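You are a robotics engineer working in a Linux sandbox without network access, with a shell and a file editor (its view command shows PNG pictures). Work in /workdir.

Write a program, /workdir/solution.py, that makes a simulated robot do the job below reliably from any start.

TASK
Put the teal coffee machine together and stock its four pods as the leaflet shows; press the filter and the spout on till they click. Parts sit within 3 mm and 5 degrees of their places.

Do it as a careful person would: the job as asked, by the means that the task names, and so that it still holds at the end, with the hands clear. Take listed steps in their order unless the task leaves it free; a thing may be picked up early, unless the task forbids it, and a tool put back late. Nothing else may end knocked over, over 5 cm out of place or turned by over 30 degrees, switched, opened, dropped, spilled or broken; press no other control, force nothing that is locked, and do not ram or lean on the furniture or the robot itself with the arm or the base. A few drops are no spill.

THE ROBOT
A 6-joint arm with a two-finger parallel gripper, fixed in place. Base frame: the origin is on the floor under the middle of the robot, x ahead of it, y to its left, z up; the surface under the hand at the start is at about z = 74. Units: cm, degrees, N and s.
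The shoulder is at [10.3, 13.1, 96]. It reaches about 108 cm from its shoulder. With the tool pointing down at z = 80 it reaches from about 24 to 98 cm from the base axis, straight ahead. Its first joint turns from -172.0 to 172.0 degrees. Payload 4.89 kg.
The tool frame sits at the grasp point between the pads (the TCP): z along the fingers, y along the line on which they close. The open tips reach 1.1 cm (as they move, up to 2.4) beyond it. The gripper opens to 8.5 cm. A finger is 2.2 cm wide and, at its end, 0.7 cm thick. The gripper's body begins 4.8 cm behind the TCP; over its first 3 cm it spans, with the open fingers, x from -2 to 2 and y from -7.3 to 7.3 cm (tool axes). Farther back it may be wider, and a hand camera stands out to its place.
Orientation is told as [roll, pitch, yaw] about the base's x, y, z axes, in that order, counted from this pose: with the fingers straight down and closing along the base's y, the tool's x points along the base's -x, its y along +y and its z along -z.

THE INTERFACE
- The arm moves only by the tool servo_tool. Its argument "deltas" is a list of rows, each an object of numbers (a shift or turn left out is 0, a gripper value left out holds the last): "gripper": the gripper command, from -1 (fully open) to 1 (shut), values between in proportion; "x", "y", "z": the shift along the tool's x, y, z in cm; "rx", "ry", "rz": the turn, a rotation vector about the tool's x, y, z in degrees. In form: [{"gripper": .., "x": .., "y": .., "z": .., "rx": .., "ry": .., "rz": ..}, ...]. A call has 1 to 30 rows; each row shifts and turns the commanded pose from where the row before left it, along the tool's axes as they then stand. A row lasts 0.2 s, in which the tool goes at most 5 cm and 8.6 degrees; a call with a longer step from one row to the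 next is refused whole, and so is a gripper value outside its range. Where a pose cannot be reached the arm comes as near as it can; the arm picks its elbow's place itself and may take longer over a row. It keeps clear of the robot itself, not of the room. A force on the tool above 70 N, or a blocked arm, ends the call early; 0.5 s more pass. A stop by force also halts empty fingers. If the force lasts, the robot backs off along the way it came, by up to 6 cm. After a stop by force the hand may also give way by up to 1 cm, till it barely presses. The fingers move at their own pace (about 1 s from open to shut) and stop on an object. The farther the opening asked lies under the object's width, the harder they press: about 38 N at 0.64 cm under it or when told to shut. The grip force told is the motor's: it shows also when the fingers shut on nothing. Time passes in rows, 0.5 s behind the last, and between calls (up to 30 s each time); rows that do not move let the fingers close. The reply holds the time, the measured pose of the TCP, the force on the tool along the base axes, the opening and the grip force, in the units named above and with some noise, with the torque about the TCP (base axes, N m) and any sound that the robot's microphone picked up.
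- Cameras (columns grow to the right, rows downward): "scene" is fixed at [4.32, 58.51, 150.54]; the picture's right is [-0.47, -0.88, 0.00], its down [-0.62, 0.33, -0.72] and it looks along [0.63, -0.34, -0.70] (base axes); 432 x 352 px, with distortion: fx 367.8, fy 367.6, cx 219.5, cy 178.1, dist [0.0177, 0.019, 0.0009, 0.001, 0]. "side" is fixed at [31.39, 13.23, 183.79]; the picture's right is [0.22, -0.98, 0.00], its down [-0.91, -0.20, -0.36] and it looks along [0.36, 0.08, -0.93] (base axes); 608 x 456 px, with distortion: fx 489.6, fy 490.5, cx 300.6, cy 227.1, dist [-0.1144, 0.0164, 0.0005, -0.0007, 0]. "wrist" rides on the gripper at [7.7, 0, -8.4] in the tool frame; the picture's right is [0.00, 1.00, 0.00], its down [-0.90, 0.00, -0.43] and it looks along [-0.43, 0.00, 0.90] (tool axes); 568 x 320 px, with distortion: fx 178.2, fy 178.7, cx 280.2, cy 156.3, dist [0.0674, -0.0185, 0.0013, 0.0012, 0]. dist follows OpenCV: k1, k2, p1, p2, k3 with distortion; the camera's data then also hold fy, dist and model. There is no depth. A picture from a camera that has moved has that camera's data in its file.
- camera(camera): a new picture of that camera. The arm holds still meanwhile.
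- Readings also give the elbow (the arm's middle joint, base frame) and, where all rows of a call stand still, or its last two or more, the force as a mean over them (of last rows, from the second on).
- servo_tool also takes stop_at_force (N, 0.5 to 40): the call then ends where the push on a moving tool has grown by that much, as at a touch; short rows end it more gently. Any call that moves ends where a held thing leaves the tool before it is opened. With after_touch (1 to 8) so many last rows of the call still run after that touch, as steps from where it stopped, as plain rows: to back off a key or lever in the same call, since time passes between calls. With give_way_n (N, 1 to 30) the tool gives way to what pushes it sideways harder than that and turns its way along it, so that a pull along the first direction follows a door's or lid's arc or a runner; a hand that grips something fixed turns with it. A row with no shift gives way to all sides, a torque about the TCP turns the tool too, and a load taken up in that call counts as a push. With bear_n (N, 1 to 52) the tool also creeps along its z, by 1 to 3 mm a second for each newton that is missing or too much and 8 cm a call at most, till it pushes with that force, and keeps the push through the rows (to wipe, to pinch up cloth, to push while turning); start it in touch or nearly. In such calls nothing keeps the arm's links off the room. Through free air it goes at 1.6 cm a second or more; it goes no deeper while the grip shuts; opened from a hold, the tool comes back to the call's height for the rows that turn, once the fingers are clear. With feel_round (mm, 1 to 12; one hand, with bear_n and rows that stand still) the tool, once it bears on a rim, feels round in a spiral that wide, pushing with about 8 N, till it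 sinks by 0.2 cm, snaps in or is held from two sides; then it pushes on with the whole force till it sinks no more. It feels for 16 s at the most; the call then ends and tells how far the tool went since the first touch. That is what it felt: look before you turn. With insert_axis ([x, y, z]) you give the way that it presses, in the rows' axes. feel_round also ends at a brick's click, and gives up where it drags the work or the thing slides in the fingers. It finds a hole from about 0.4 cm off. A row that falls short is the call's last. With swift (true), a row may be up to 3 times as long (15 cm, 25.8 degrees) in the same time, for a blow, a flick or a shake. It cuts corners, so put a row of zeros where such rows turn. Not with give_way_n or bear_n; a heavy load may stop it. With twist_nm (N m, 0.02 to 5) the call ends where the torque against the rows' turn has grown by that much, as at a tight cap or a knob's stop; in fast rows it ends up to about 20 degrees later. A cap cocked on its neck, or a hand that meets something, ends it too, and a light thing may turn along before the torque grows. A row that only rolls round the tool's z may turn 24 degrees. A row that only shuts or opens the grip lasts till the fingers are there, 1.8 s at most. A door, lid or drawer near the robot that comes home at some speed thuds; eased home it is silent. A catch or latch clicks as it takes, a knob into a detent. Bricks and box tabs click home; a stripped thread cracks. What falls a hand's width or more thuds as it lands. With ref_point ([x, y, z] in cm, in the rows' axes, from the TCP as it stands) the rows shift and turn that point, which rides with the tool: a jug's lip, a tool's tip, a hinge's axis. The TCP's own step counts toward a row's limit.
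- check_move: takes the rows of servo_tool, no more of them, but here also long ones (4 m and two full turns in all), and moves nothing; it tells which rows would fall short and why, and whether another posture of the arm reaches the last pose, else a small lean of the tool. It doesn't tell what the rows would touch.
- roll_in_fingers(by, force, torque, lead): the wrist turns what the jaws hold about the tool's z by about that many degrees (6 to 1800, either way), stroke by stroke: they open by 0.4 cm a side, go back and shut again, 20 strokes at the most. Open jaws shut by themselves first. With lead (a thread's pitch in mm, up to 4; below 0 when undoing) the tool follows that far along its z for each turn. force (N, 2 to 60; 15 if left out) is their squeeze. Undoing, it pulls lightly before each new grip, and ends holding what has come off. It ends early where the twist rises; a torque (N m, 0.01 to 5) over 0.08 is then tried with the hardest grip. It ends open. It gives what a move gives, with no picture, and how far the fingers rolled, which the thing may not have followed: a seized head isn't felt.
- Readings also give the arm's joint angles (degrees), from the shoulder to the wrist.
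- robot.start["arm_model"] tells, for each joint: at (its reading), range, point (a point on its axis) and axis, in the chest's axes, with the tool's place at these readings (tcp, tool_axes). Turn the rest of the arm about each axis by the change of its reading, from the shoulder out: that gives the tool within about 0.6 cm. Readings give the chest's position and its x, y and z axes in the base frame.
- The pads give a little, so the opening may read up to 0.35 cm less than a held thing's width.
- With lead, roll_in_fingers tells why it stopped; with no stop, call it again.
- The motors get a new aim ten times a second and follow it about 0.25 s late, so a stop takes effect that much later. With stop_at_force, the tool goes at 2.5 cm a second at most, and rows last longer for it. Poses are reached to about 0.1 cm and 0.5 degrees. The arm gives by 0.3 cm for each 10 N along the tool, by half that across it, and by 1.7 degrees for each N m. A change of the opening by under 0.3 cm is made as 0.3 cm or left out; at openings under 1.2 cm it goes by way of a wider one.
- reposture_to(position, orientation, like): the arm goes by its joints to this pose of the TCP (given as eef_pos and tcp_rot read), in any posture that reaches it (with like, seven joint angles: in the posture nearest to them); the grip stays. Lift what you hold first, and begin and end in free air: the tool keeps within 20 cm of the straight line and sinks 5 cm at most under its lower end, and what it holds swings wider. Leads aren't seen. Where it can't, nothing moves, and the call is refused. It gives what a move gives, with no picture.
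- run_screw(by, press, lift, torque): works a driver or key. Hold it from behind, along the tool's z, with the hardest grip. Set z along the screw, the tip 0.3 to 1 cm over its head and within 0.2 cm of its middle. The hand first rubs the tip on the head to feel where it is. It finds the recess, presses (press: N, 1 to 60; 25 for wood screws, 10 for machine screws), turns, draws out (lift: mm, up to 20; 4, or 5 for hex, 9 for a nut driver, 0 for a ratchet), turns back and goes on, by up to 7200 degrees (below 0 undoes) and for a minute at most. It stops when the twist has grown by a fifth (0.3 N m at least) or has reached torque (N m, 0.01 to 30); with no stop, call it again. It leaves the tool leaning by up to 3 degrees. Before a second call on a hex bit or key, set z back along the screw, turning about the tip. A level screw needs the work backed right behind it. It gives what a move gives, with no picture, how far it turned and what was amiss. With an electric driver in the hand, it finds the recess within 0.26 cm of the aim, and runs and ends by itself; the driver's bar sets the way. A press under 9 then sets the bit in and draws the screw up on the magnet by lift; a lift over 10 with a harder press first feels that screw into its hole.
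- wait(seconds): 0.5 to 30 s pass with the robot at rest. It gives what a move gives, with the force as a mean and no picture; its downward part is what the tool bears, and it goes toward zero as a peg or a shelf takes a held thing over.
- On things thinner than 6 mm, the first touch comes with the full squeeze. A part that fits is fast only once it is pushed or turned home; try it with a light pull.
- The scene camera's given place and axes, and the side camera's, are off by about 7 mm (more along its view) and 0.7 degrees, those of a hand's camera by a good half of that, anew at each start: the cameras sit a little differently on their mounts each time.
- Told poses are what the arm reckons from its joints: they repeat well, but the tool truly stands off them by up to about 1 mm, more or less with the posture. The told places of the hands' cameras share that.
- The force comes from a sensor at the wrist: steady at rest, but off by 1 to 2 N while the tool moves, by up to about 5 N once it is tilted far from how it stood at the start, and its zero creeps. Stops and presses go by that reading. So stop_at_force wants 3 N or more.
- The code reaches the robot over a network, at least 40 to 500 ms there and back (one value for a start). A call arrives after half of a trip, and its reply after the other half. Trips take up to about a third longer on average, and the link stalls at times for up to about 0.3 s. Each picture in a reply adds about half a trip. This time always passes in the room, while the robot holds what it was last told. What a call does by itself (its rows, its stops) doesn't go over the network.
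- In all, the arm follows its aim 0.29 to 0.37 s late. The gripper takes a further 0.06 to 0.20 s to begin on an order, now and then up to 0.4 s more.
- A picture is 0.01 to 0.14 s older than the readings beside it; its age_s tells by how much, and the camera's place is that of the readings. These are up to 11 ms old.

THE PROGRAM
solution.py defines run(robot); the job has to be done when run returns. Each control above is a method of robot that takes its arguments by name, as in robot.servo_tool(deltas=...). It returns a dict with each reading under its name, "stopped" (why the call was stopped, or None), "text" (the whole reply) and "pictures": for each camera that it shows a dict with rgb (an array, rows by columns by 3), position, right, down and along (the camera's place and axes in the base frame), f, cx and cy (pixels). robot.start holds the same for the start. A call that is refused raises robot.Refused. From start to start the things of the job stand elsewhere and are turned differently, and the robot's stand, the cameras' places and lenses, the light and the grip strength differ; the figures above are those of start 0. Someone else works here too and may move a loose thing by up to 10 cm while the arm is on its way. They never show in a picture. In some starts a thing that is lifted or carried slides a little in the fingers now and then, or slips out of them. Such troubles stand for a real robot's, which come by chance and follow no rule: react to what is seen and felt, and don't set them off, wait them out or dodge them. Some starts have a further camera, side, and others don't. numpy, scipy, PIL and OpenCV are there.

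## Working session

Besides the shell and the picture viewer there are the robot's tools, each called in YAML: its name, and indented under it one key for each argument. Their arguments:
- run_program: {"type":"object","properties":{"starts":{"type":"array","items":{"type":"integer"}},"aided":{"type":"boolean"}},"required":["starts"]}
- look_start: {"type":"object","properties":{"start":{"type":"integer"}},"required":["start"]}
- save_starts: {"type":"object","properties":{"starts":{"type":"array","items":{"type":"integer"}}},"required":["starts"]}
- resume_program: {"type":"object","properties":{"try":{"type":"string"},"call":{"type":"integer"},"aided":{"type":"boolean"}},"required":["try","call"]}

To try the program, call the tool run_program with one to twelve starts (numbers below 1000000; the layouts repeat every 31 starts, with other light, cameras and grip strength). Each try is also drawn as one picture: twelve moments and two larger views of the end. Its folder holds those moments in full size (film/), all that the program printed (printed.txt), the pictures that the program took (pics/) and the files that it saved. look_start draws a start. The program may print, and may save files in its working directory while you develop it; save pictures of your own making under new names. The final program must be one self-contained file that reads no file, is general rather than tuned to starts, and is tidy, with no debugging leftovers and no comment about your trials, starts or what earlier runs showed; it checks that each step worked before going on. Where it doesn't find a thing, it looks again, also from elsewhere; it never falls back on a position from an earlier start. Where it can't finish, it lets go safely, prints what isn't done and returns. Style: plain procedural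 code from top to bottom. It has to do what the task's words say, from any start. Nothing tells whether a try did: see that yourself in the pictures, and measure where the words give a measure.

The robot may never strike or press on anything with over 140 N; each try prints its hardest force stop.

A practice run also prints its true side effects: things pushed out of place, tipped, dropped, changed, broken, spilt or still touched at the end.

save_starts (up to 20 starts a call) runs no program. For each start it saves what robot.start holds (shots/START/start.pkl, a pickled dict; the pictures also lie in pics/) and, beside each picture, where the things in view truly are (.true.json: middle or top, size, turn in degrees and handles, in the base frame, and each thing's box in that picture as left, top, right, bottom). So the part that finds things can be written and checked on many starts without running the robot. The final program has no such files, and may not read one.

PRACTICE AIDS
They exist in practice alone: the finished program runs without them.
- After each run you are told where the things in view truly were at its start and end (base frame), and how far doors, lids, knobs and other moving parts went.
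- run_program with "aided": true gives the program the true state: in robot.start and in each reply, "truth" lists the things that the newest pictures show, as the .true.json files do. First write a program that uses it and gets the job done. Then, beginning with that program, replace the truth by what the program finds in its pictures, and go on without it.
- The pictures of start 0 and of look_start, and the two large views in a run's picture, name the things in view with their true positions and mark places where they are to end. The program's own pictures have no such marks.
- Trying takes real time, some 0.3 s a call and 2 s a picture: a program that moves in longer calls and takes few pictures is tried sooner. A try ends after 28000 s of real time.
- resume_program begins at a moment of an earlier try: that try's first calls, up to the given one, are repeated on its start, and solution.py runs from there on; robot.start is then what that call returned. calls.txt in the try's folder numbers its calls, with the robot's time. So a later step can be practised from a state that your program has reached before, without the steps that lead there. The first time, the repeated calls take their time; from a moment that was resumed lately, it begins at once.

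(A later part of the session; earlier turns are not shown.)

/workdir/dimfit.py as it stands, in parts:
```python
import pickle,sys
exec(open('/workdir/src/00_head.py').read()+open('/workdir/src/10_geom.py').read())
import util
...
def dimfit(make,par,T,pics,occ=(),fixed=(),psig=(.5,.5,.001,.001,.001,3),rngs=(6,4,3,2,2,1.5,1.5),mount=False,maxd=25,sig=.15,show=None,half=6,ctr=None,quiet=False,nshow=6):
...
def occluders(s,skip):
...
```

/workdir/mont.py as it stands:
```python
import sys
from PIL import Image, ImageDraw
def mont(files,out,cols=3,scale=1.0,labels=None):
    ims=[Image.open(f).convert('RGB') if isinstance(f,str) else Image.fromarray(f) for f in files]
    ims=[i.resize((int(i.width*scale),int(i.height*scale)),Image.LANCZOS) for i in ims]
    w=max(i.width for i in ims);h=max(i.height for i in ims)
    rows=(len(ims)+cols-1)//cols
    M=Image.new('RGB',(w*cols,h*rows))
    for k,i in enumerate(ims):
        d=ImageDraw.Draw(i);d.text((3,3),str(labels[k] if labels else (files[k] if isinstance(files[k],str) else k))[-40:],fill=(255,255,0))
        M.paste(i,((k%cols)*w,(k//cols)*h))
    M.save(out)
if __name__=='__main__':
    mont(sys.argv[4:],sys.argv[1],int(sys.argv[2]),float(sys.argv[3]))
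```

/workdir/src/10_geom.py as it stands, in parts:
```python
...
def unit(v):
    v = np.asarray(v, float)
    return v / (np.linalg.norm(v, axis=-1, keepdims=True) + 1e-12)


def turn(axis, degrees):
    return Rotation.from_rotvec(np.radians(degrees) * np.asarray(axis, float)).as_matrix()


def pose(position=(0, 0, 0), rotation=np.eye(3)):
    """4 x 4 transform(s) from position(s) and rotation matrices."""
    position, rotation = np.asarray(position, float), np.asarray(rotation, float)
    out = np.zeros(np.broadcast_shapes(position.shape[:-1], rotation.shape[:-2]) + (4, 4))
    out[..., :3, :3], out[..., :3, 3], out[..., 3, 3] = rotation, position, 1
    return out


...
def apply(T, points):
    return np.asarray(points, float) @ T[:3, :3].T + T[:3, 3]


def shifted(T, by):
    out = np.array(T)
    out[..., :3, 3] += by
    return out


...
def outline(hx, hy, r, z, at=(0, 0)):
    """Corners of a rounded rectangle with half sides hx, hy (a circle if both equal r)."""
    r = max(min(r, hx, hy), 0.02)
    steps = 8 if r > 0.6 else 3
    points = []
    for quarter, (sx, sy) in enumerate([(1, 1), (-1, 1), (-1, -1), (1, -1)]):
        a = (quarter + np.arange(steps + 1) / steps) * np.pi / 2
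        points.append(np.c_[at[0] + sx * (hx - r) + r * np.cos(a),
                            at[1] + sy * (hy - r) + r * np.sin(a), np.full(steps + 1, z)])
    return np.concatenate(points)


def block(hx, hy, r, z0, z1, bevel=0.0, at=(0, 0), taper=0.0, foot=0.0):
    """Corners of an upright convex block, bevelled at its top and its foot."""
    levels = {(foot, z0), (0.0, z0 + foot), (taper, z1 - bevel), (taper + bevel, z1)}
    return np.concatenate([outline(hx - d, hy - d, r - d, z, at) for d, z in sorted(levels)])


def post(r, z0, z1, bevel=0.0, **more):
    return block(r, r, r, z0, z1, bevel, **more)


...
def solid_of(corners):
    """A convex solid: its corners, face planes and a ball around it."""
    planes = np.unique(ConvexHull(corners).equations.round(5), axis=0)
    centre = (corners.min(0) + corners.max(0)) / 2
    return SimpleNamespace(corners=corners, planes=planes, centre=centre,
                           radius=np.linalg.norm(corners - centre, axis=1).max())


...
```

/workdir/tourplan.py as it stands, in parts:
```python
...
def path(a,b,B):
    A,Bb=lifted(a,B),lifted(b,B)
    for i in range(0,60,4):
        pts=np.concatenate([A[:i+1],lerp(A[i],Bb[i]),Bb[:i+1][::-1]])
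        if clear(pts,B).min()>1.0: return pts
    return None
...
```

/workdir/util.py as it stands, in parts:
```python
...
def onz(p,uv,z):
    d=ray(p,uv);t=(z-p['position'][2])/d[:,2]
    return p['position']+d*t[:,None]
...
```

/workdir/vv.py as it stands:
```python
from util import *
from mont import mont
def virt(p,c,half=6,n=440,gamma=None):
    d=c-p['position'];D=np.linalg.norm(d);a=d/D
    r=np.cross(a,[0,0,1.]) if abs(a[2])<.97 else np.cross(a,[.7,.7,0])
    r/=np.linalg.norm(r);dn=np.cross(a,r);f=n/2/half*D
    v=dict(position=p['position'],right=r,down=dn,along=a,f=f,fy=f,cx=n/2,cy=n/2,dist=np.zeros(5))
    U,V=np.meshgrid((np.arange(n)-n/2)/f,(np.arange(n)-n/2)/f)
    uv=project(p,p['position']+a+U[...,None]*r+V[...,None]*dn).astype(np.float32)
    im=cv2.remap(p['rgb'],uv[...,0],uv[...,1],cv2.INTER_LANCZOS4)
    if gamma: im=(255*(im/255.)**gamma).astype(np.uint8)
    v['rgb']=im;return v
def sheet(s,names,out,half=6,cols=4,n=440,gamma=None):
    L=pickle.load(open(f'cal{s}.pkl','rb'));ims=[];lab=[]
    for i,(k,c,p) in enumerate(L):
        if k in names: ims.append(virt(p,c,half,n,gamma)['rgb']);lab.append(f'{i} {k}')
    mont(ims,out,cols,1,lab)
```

View /workdir/v/a.png

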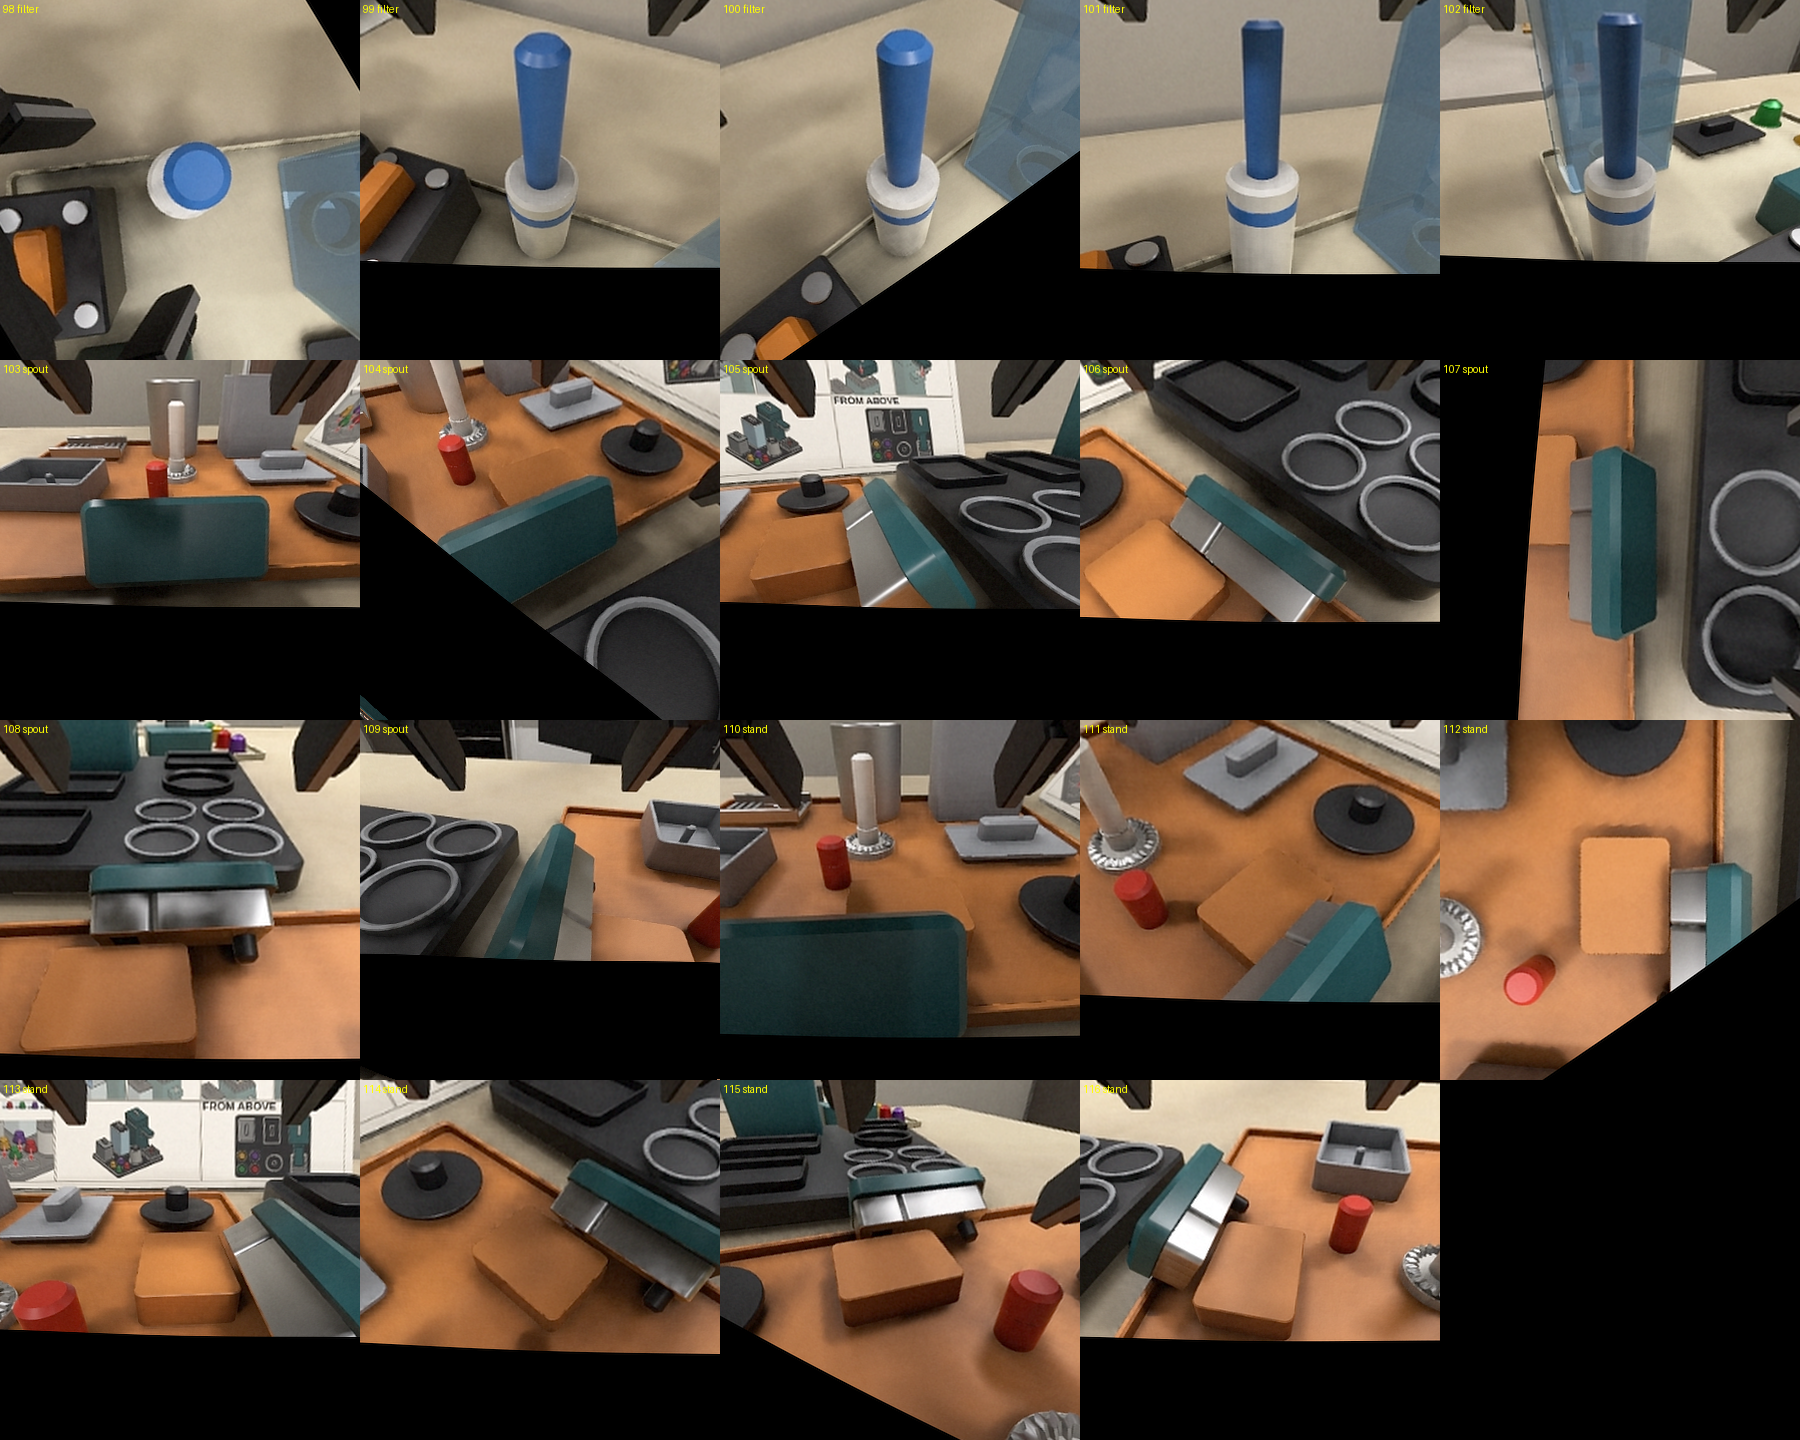

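View /workdir/v/b.png

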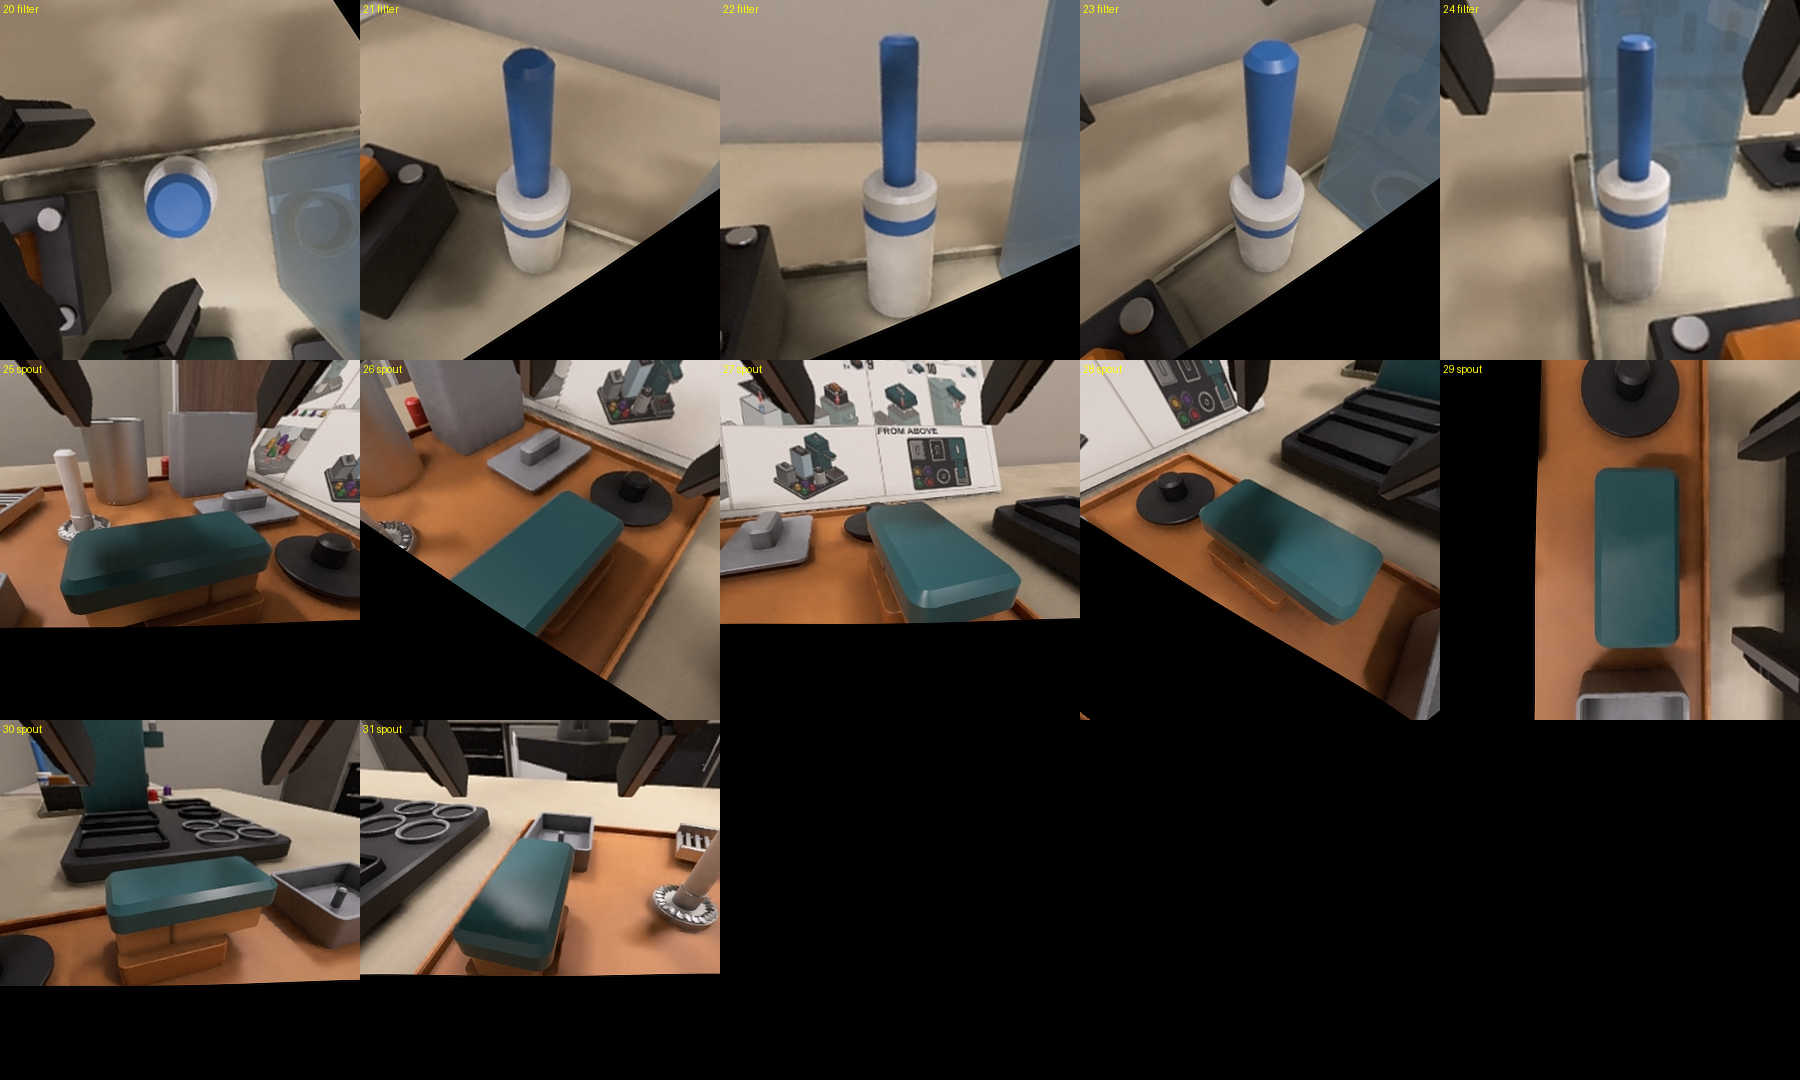

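View /workdir/start0/pics/000_side.png

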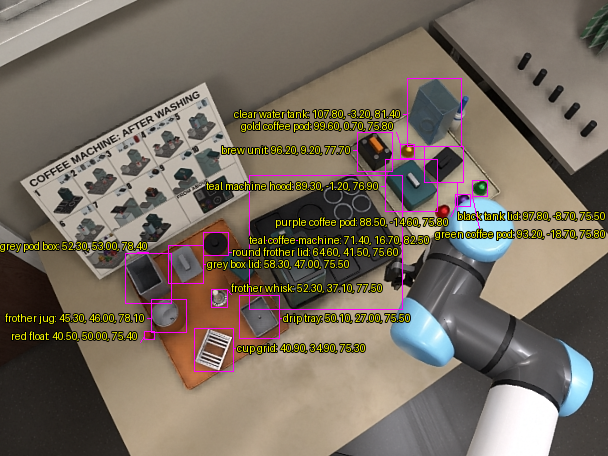

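```bash
cd /workdir && python3 - <<'E'
import re
s=open('src/10_geom.py').read()
s=s.replace("steps = 8 if r > 0.6 else 3","steps = 8 if hx == hy else 3")
open('src/10_geom.py','w').write(s)
E
cat > f4.py <<'E'
from dimfit import *
P,TM=pickle.load(open('P30.pkl','rb'))
ims=[]
mk=lambda p:([post(p.r,0,p.z1,p.b1,foot=p.f),post(p.r2,p.z1,p.h,p.b)],[])
print('filter',end=' ');dimfit(mk,dict(r=1.5,z1=6,b1=.2,r2=.8,h=13,b=.2,f=.2),pose([98.2,16.3,74.4]),P[54:77]+P[98:103],occluders(30,''),rngs=(14,12,10,8,6,4,3,3,2,2),sig=.3,show=ims,nshow=6,half=8)
mont(ims,'v/b.png',6)
E
python3 f4.py; python3 - <<'E'
import sys; sys.path.insert(0,'/workdir')
from vv import *
L=pickle.load(open('/workdir/cal30.pkl','rb'))
ims=[];lab=[]
for i in (103,106,107,108,112,114,115,116):
    k,c,p=L[i]
    v=virt(p,np.array([55,39.9,76.]),6,450,.7);ims.append(v['rgb']);lab.append(str(i))
mont(ims,'/workdir/v/a.png',4,1,lab)
E
```

```text
filter views 15 rms 0.34 pos [98.536 16.058 74.4  ] rpy [-0.   -0.   -0.37]
    r=1.59, z1=6.14, b1=-0.02, r2=0.69, h=12.69, b=0.17?, f=0.29?
```

View /workdir/v/a.png

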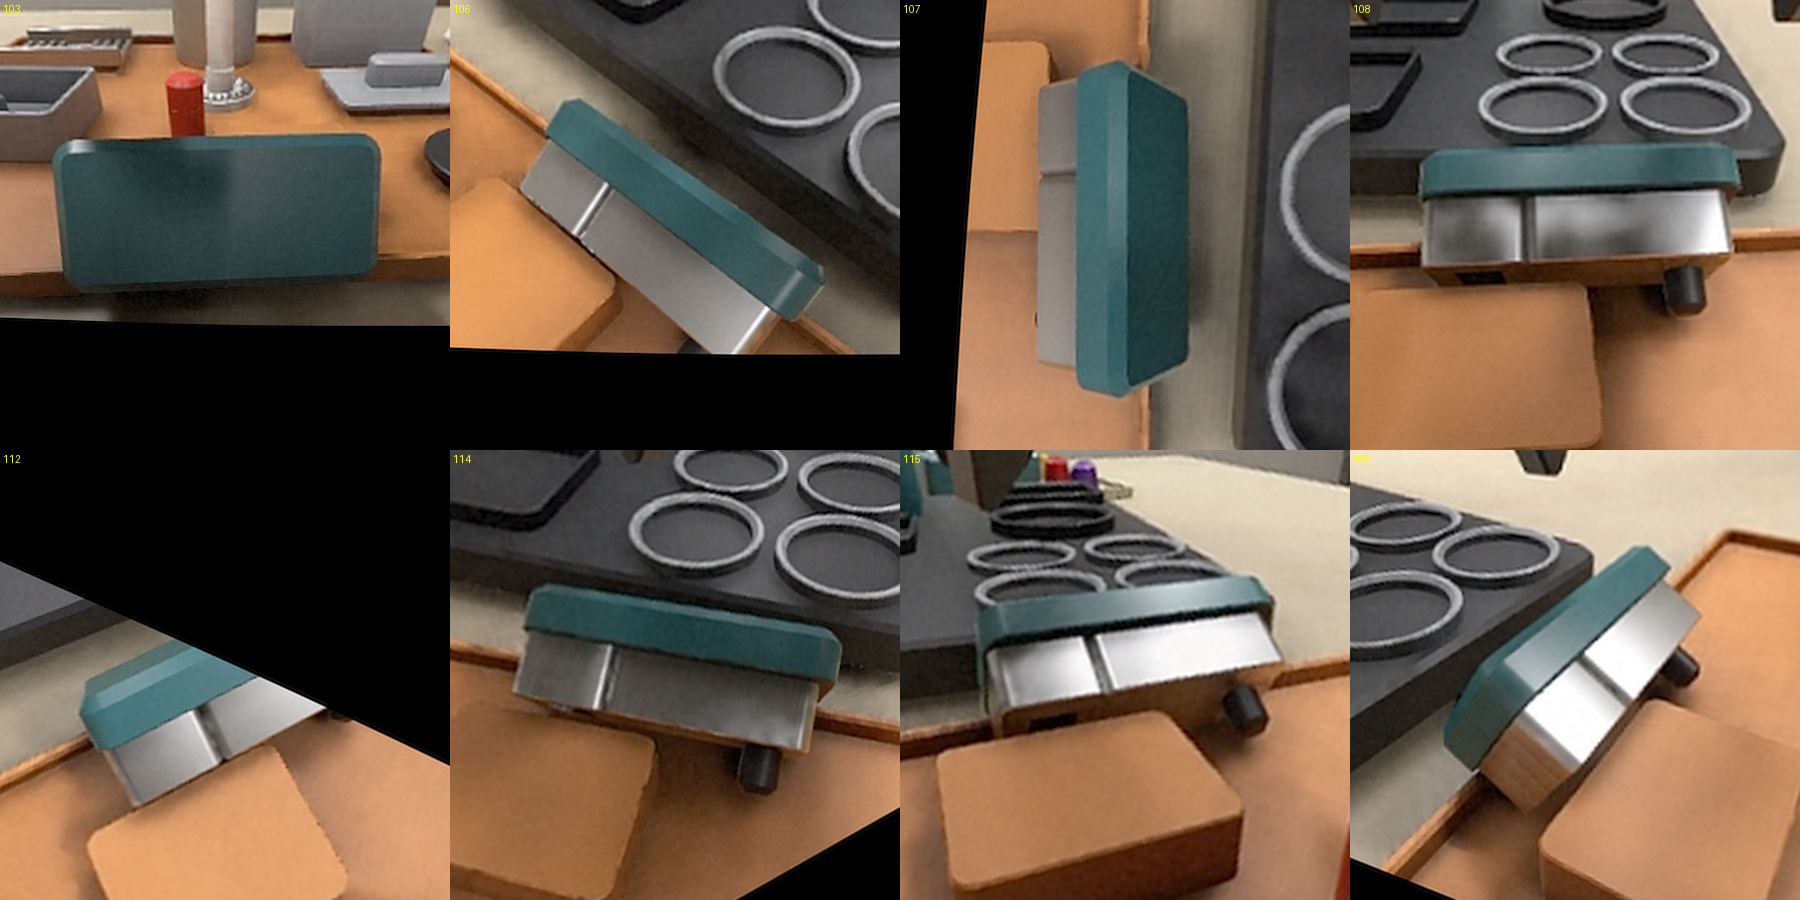

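View /workdir/v/b.png

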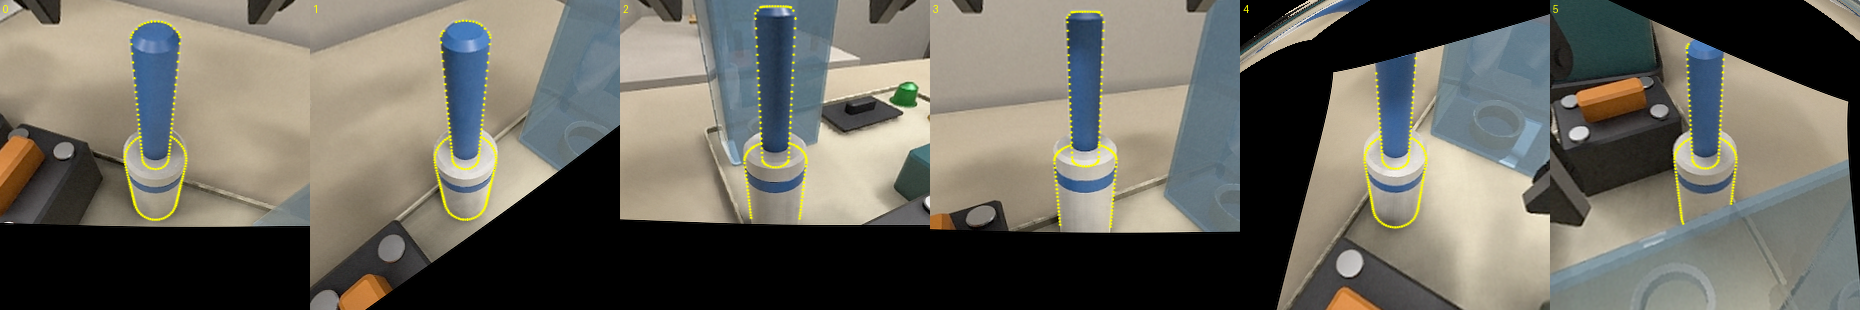

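```bash
cd /workdir && cat > f4.py <<'E'
from dimfit import *
P,TM=pickle.load(open('P30.pkl','rb'))
ims=[]
mk=lambda p:([post(p.r,0,p.z1,p.b1,foot=p.f),post(p.r2,p.z1,p.h,p.b),post(p.r+.02,p.za,p.zb)],[])
print('filter',end=' ');dimfit(mk,dict(r=1.6,z1=7,b1=.3,r2=.7,h=12.7,b=.2,f=.2,za=4.9,zb=5.7),pose([98.53,16.06,74.4]),P[54:77]+P[98:103],occluders(30,''),rngs=(6,6,4,3,3,2,2),sig=.2,show=ims,nshow=4,half=8)
C3=pickle.load(open('cal3.pkl','rb'))
P3=[c[2] for c in C3]
# triangulate the upright spout in start 3 by hand-free fit
mk=lambda p:([block(p.hx,p.hy,p.r,p.z1,p.h,p.b)],[])
a=util.onz(P3[29],[[284,160]],78.)
best=None
T=pose([50.6,49.9,75.9],turn(Z,0))
v=virt(P3[29],np.array([50.6,49.9,78.]),8,360)
c=util.onz(v,[[197,108],[279,108],[279,287],[197,287]],78.6);print(c)
mont(ims,'v/b.png',6)
for i in (25,26,27,28,30,31):
    v=virt(P3[i],c.mean(0)-[0,0,1.5],6,450,.6);ims.append(v['rgb'])
mont(ims[4:],'v/a.png',3)
E
python3 f4.py
```

```text
filter views 15 rms 0.31 pos [98.54  16.056 74.4  ] rpy [-0.   -0.   -0.44]
    r=1.59, z1=7.01, b1=0.19, r2=0.69, h=12.68, b=0.17?, f=0.29?, za=5.22, zb=5.81?
[[53.21886018 51.54067724 78.6       ]
 [55.72833695 49.09623555 78.6       ]
 [50.34349749 43.79170597 78.6       ]
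 [47.94355316 46.27877061 78.6       ]]
```

View /workdir/v/a.png

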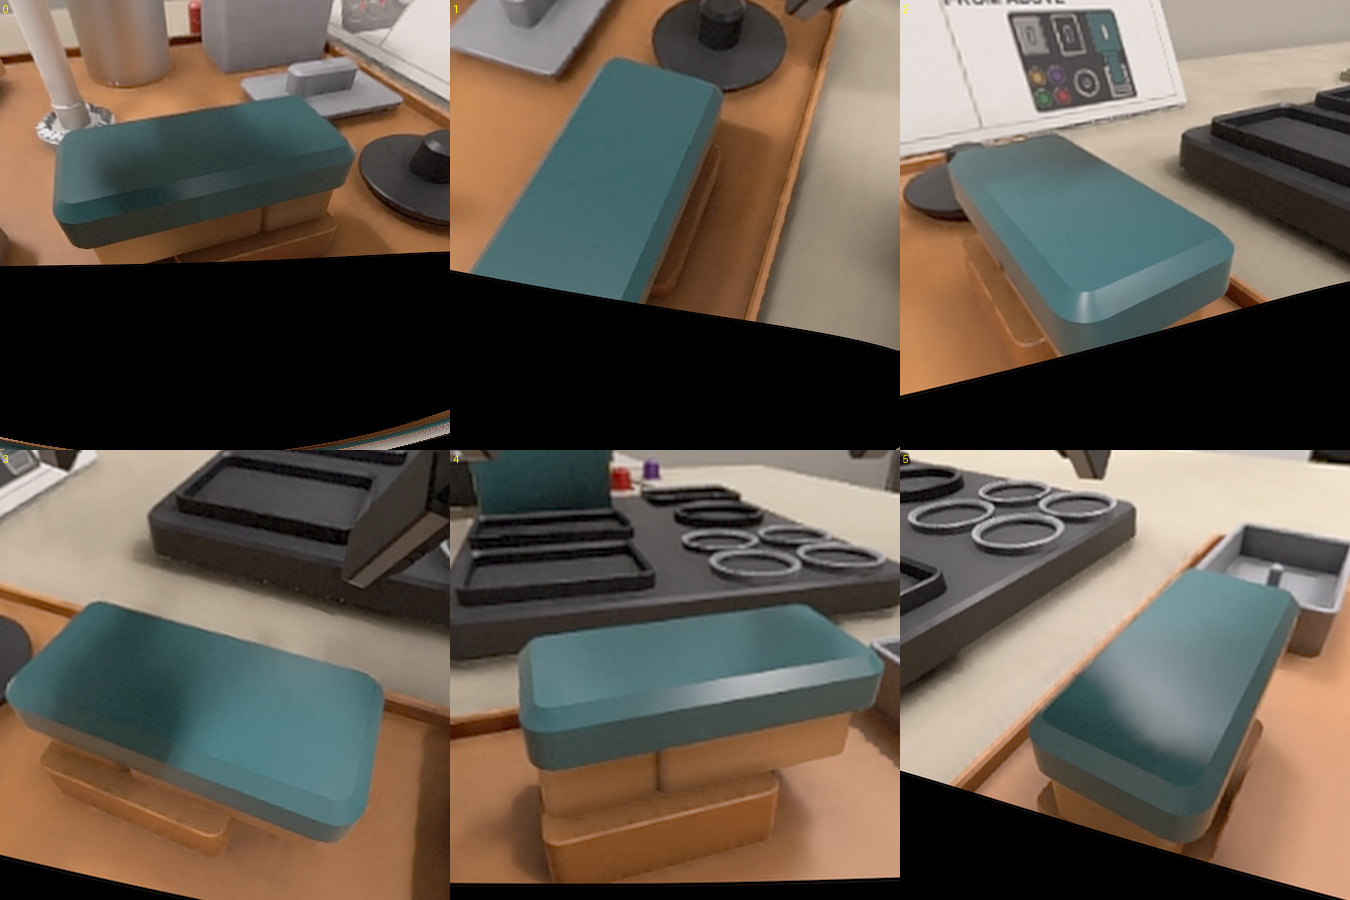

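View /workdir/v/b.png

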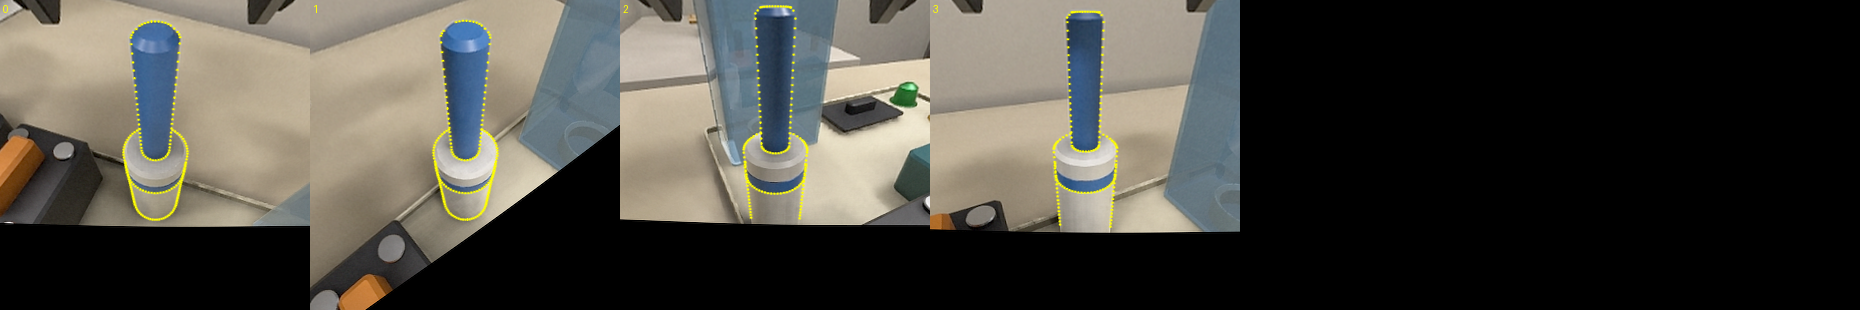

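```bash
cd /workdir && cat > f5.py <<'E'
from dimfit import *
P,TM=pickle.load(open('P30.pkl','rb'))
ims=[]
# stand in start 30
v=virt(P[112],np.array([55,39.9,76.]),6,450)
C30=pickle.load(open('cal30.pkl','rb'))
v=virt(P[112],C30[112][1],8,360)
c=util.onz(v,[[141,117],[229,117],[229,234],[141,234]],75.9);print(c,np.linalg.norm(c-np.roll(c,1,0),axis=1))
d=c[0]-c[3];yaw=np.degrees(np.arctan2(d[1],d[0]))-90
TS,ps,_=dimfit(lambda p:([block(p.hx,p.hy,p.r,0,p.h,.03)],[]),dict(hx=1.9,hy=2.5,r=.3,h=1.5),pose([*c.mean(0)[:2],74.4],turn(Z,yaw)),P[103:117],occluders(30,''),rngs=(8,6,6,4,3,3,2,2),sig=.2,show=ims,nshow=4,half=5)
# lying spout: frame origin at centre of the cap, z=0 underside of the body, +y socket end
v=virt(P[103],np.array([55,39.9,76.]),6,450)
v7=virt(P[107],np.array([55,39.9,76.]),6,450)
c=util.onz(v7,[[1080-900,75],[1080-900,385]],78.0);print(c)
ey=unit(c[0]-c[1]);ez=np.cross(ey,Z)
R=np.stack([np.cross(ey,ez),ey,ez],1);o=c.mean(0)-[0,0,1.8]-ez*1.6
def mk(p): return ([block(p.hx,p.hy,p.r,p.z1,p.h,p.b),block(p.bx,p.by,.2,0,p.z1,at=(0,p.bo)),post(p.nr,p.nz,0,at=(0,p.ny),foot=.15)],[outline(p.sx,p.sy,.02,-.01,at=(0,p.so))])
par=dict(hx=1.8,hy=3.8,r=.6,z1=1.6,h=2.8,b=.25,bx=1.5,by=3.6,bo=0,nr=.5,nz=-1.1,ny=-2.8,sx=.75,sy=.55,so=2.4)
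T,par,_=dimfit(mk,par,pose(o,R),P[103:117],occluders(30,'')+[(TS,solid_of(block(1.9,2.5,.3,0,1.5)))],psig=(.5,.5,.5,4,4,4),rngs=(10,8,8,6,6,4,3,3,2,2),sig=.1,show=ims,nshow=8,half=6)
pickle.dump((T,par,TS),open('spout30.pkl','wb'))
mont(ims,'v/b.png',4)
E
python3 f5.py
```

```text
[[54.29983145 47.66940919 75.9       ]
 [57.08527937 44.89475209 75.9       ]
 [53.38340371 41.17701256 75.9       ]
 [50.5944652  43.97659644 75.9       ]] [5.23131006 3.93159537 5.24647221 3.95168925]
views 14 rms 0.26 pos [53.834 44.499 74.4  ] rpy [ -0.    -0.   -45.12]
    hx=1.96, hy=2.57, r=0.31?, h=1.61
[[56.70890523 42.9350718  78.        ]
 [51.78468917 37.98169297 78.        ]]
views 14 rms 0.48 pos [53.41  41.342 76.114] rpy [ -1.88  86.65 -47.04]
    hx=1.96, hy=3.74, r=0.53?, z1=1.28, h=2.42, b=-0.06, bx=1.43, by=3.46, bo=0.05, nr=0.55, nz=-1.15?, ny=-3.03?, sx=0.69?, sy=0.58?, so=2.38?
```

View /workdir/v/b.png

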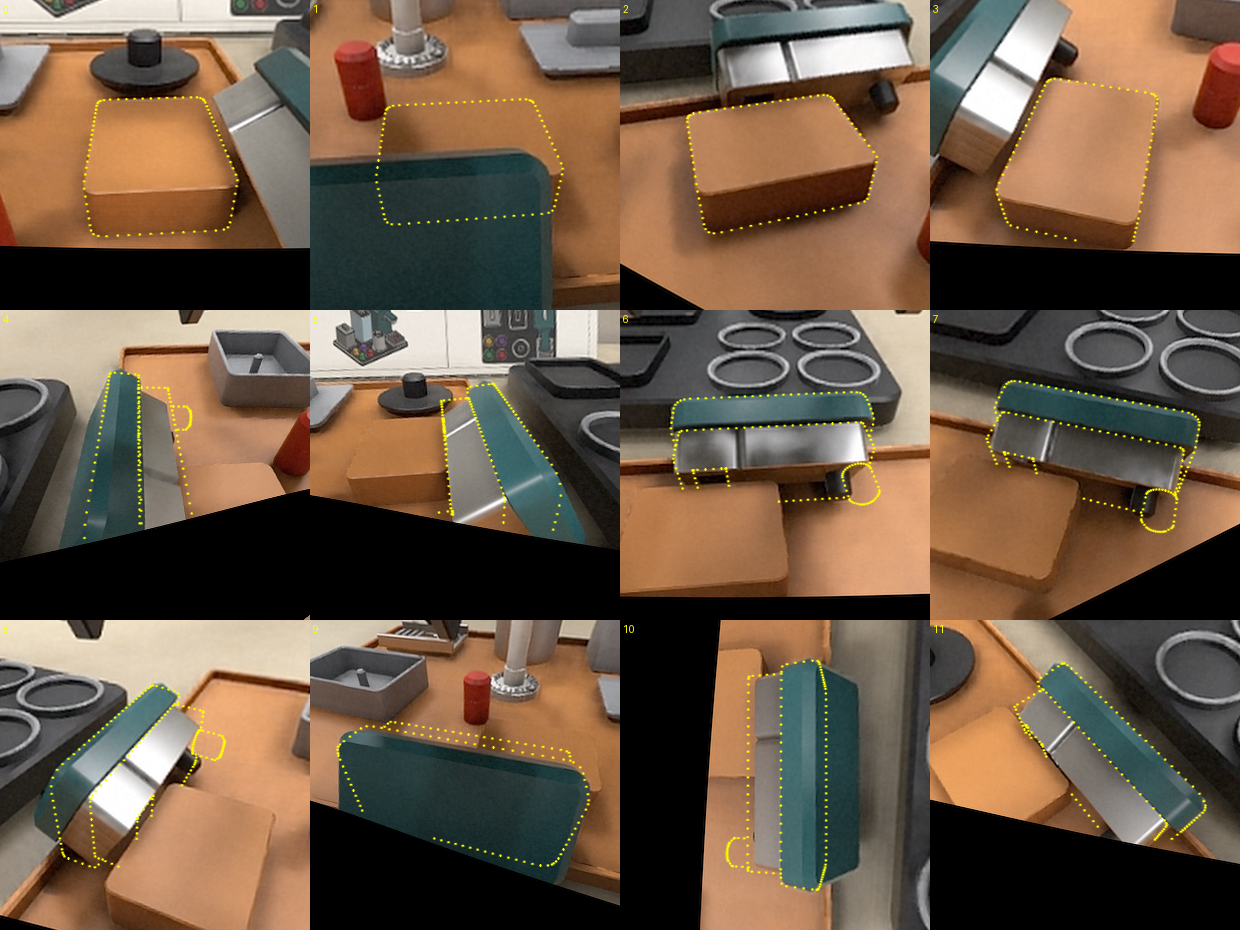

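```bash
cd /workdir && cat > f5.py <<'E'
from dimfit import *
P,TM=pickle.load(open('P30.pkl','rb'))
ims=[]
C3=pickle.load(open('cal3.pkl','rb'));P3=[c[2] for c in C3]
def mk(p): return ([block(p.hx,p.hy,p.r,p.z1,p.h,p.b),block(p.bx,p.by,.2,0,p.z1,at=(0,p.bo))],[])
par=dict(hx=1.8,hy=3.8,r=.6,z1=1.6,h=2.8,b=.25,bx=1.5,by=3.6,bo=0)
TS3=pose([52.6,48.5,74.4],turn(Z,-45))
T,par,_=dimfit(mk,par,pose([51.8,47.68,76.0],turn(Z,-45.3)),P3[:7]+P3[25:32],occluders(3,''),psig=(.5,.5,.001,1,1,3),rngs=(8,6,6,4,3,3,2,2),sig=.2,show=ims,nshow=8,half=6)
_,_,TS=pickle.load(open('spout30.pkl','rb'))
def mk(p): return ([block(p.hx,p.hy,p.r,p.z1,p.h,p.b),block(p.bx,p.by,.2,0,p.z1,at=(0,p.bo)),post(p.nr,p.nz,0,at=(0,p.ny),foot=.15)],[outline(p.sx,p.sy,.02,-.01,at=(0,p.so))])
par.update(nr=.5,nz=-1.1,ny=-2.6,sx=.75,sy=.55,so=2.4)
T=pose([53.41,41.342,76.114],turn(Z,-45)@turn(Y,62))
T=shifted(T,np.array([54.25,40.46,78.0])-apply(T,[-1.8,0,1.6]))
T,par,_=dimfit(mk,par,T,P[103:117],occluders(30,'')+[(TS,solid_of(block(1.96,2.57,.3,0,1.6)))],psig=(.5,.5,.5,8,8,4),rngs=(14,12,10,8,8,6,6,4,3,3,2,2),fixed=list(par))
T,par,_=dimfit(mk,par,T,P[103:117],occluders(30,'')+[(TS,solid_of(block(1.96,2.57,.3,0,1.6)))],psig=(.5,.5,.5,8,8,4),rngs=(6,6,4,3,3,2,2),sig=.1,show=ims,nshow=8,half=6)
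pickle.dump((T,par,TS),open('spout30.pkl','wb'))
mont(ims,'v/b.png',4)
E
python3 f5.py
```

```text
views 7 rms 0.28 pos [51.642 47.827 76.   ] rpy [-2.100e-01 -4.000e-02 -4.548e+01]
    hx=1.98?, hy=3.76, r=0.40?, z1=1.56?, h=2.76?, b=0.22?, bx=1.36?, by=3.83?, bo=-0.02?
views 14 rms 0.4 pos [53.917 40.838 75.448] rpy [  0.35  60.27 -44.81]
    
views 14 rms 0.35 pos [53.877 40.865 75.574] rpy [  0.08  58.95 -45.14]
    hx=1.80, hy=3.78, r=0.53?, z1=1.56, h=2.79, b=0.29, bx=1.37, by=3.66, bo=0.02, nr=0.47, nz=-1.09, ny=-2.50, sx=0.74?, sy=0.54?, so=2.49?
```

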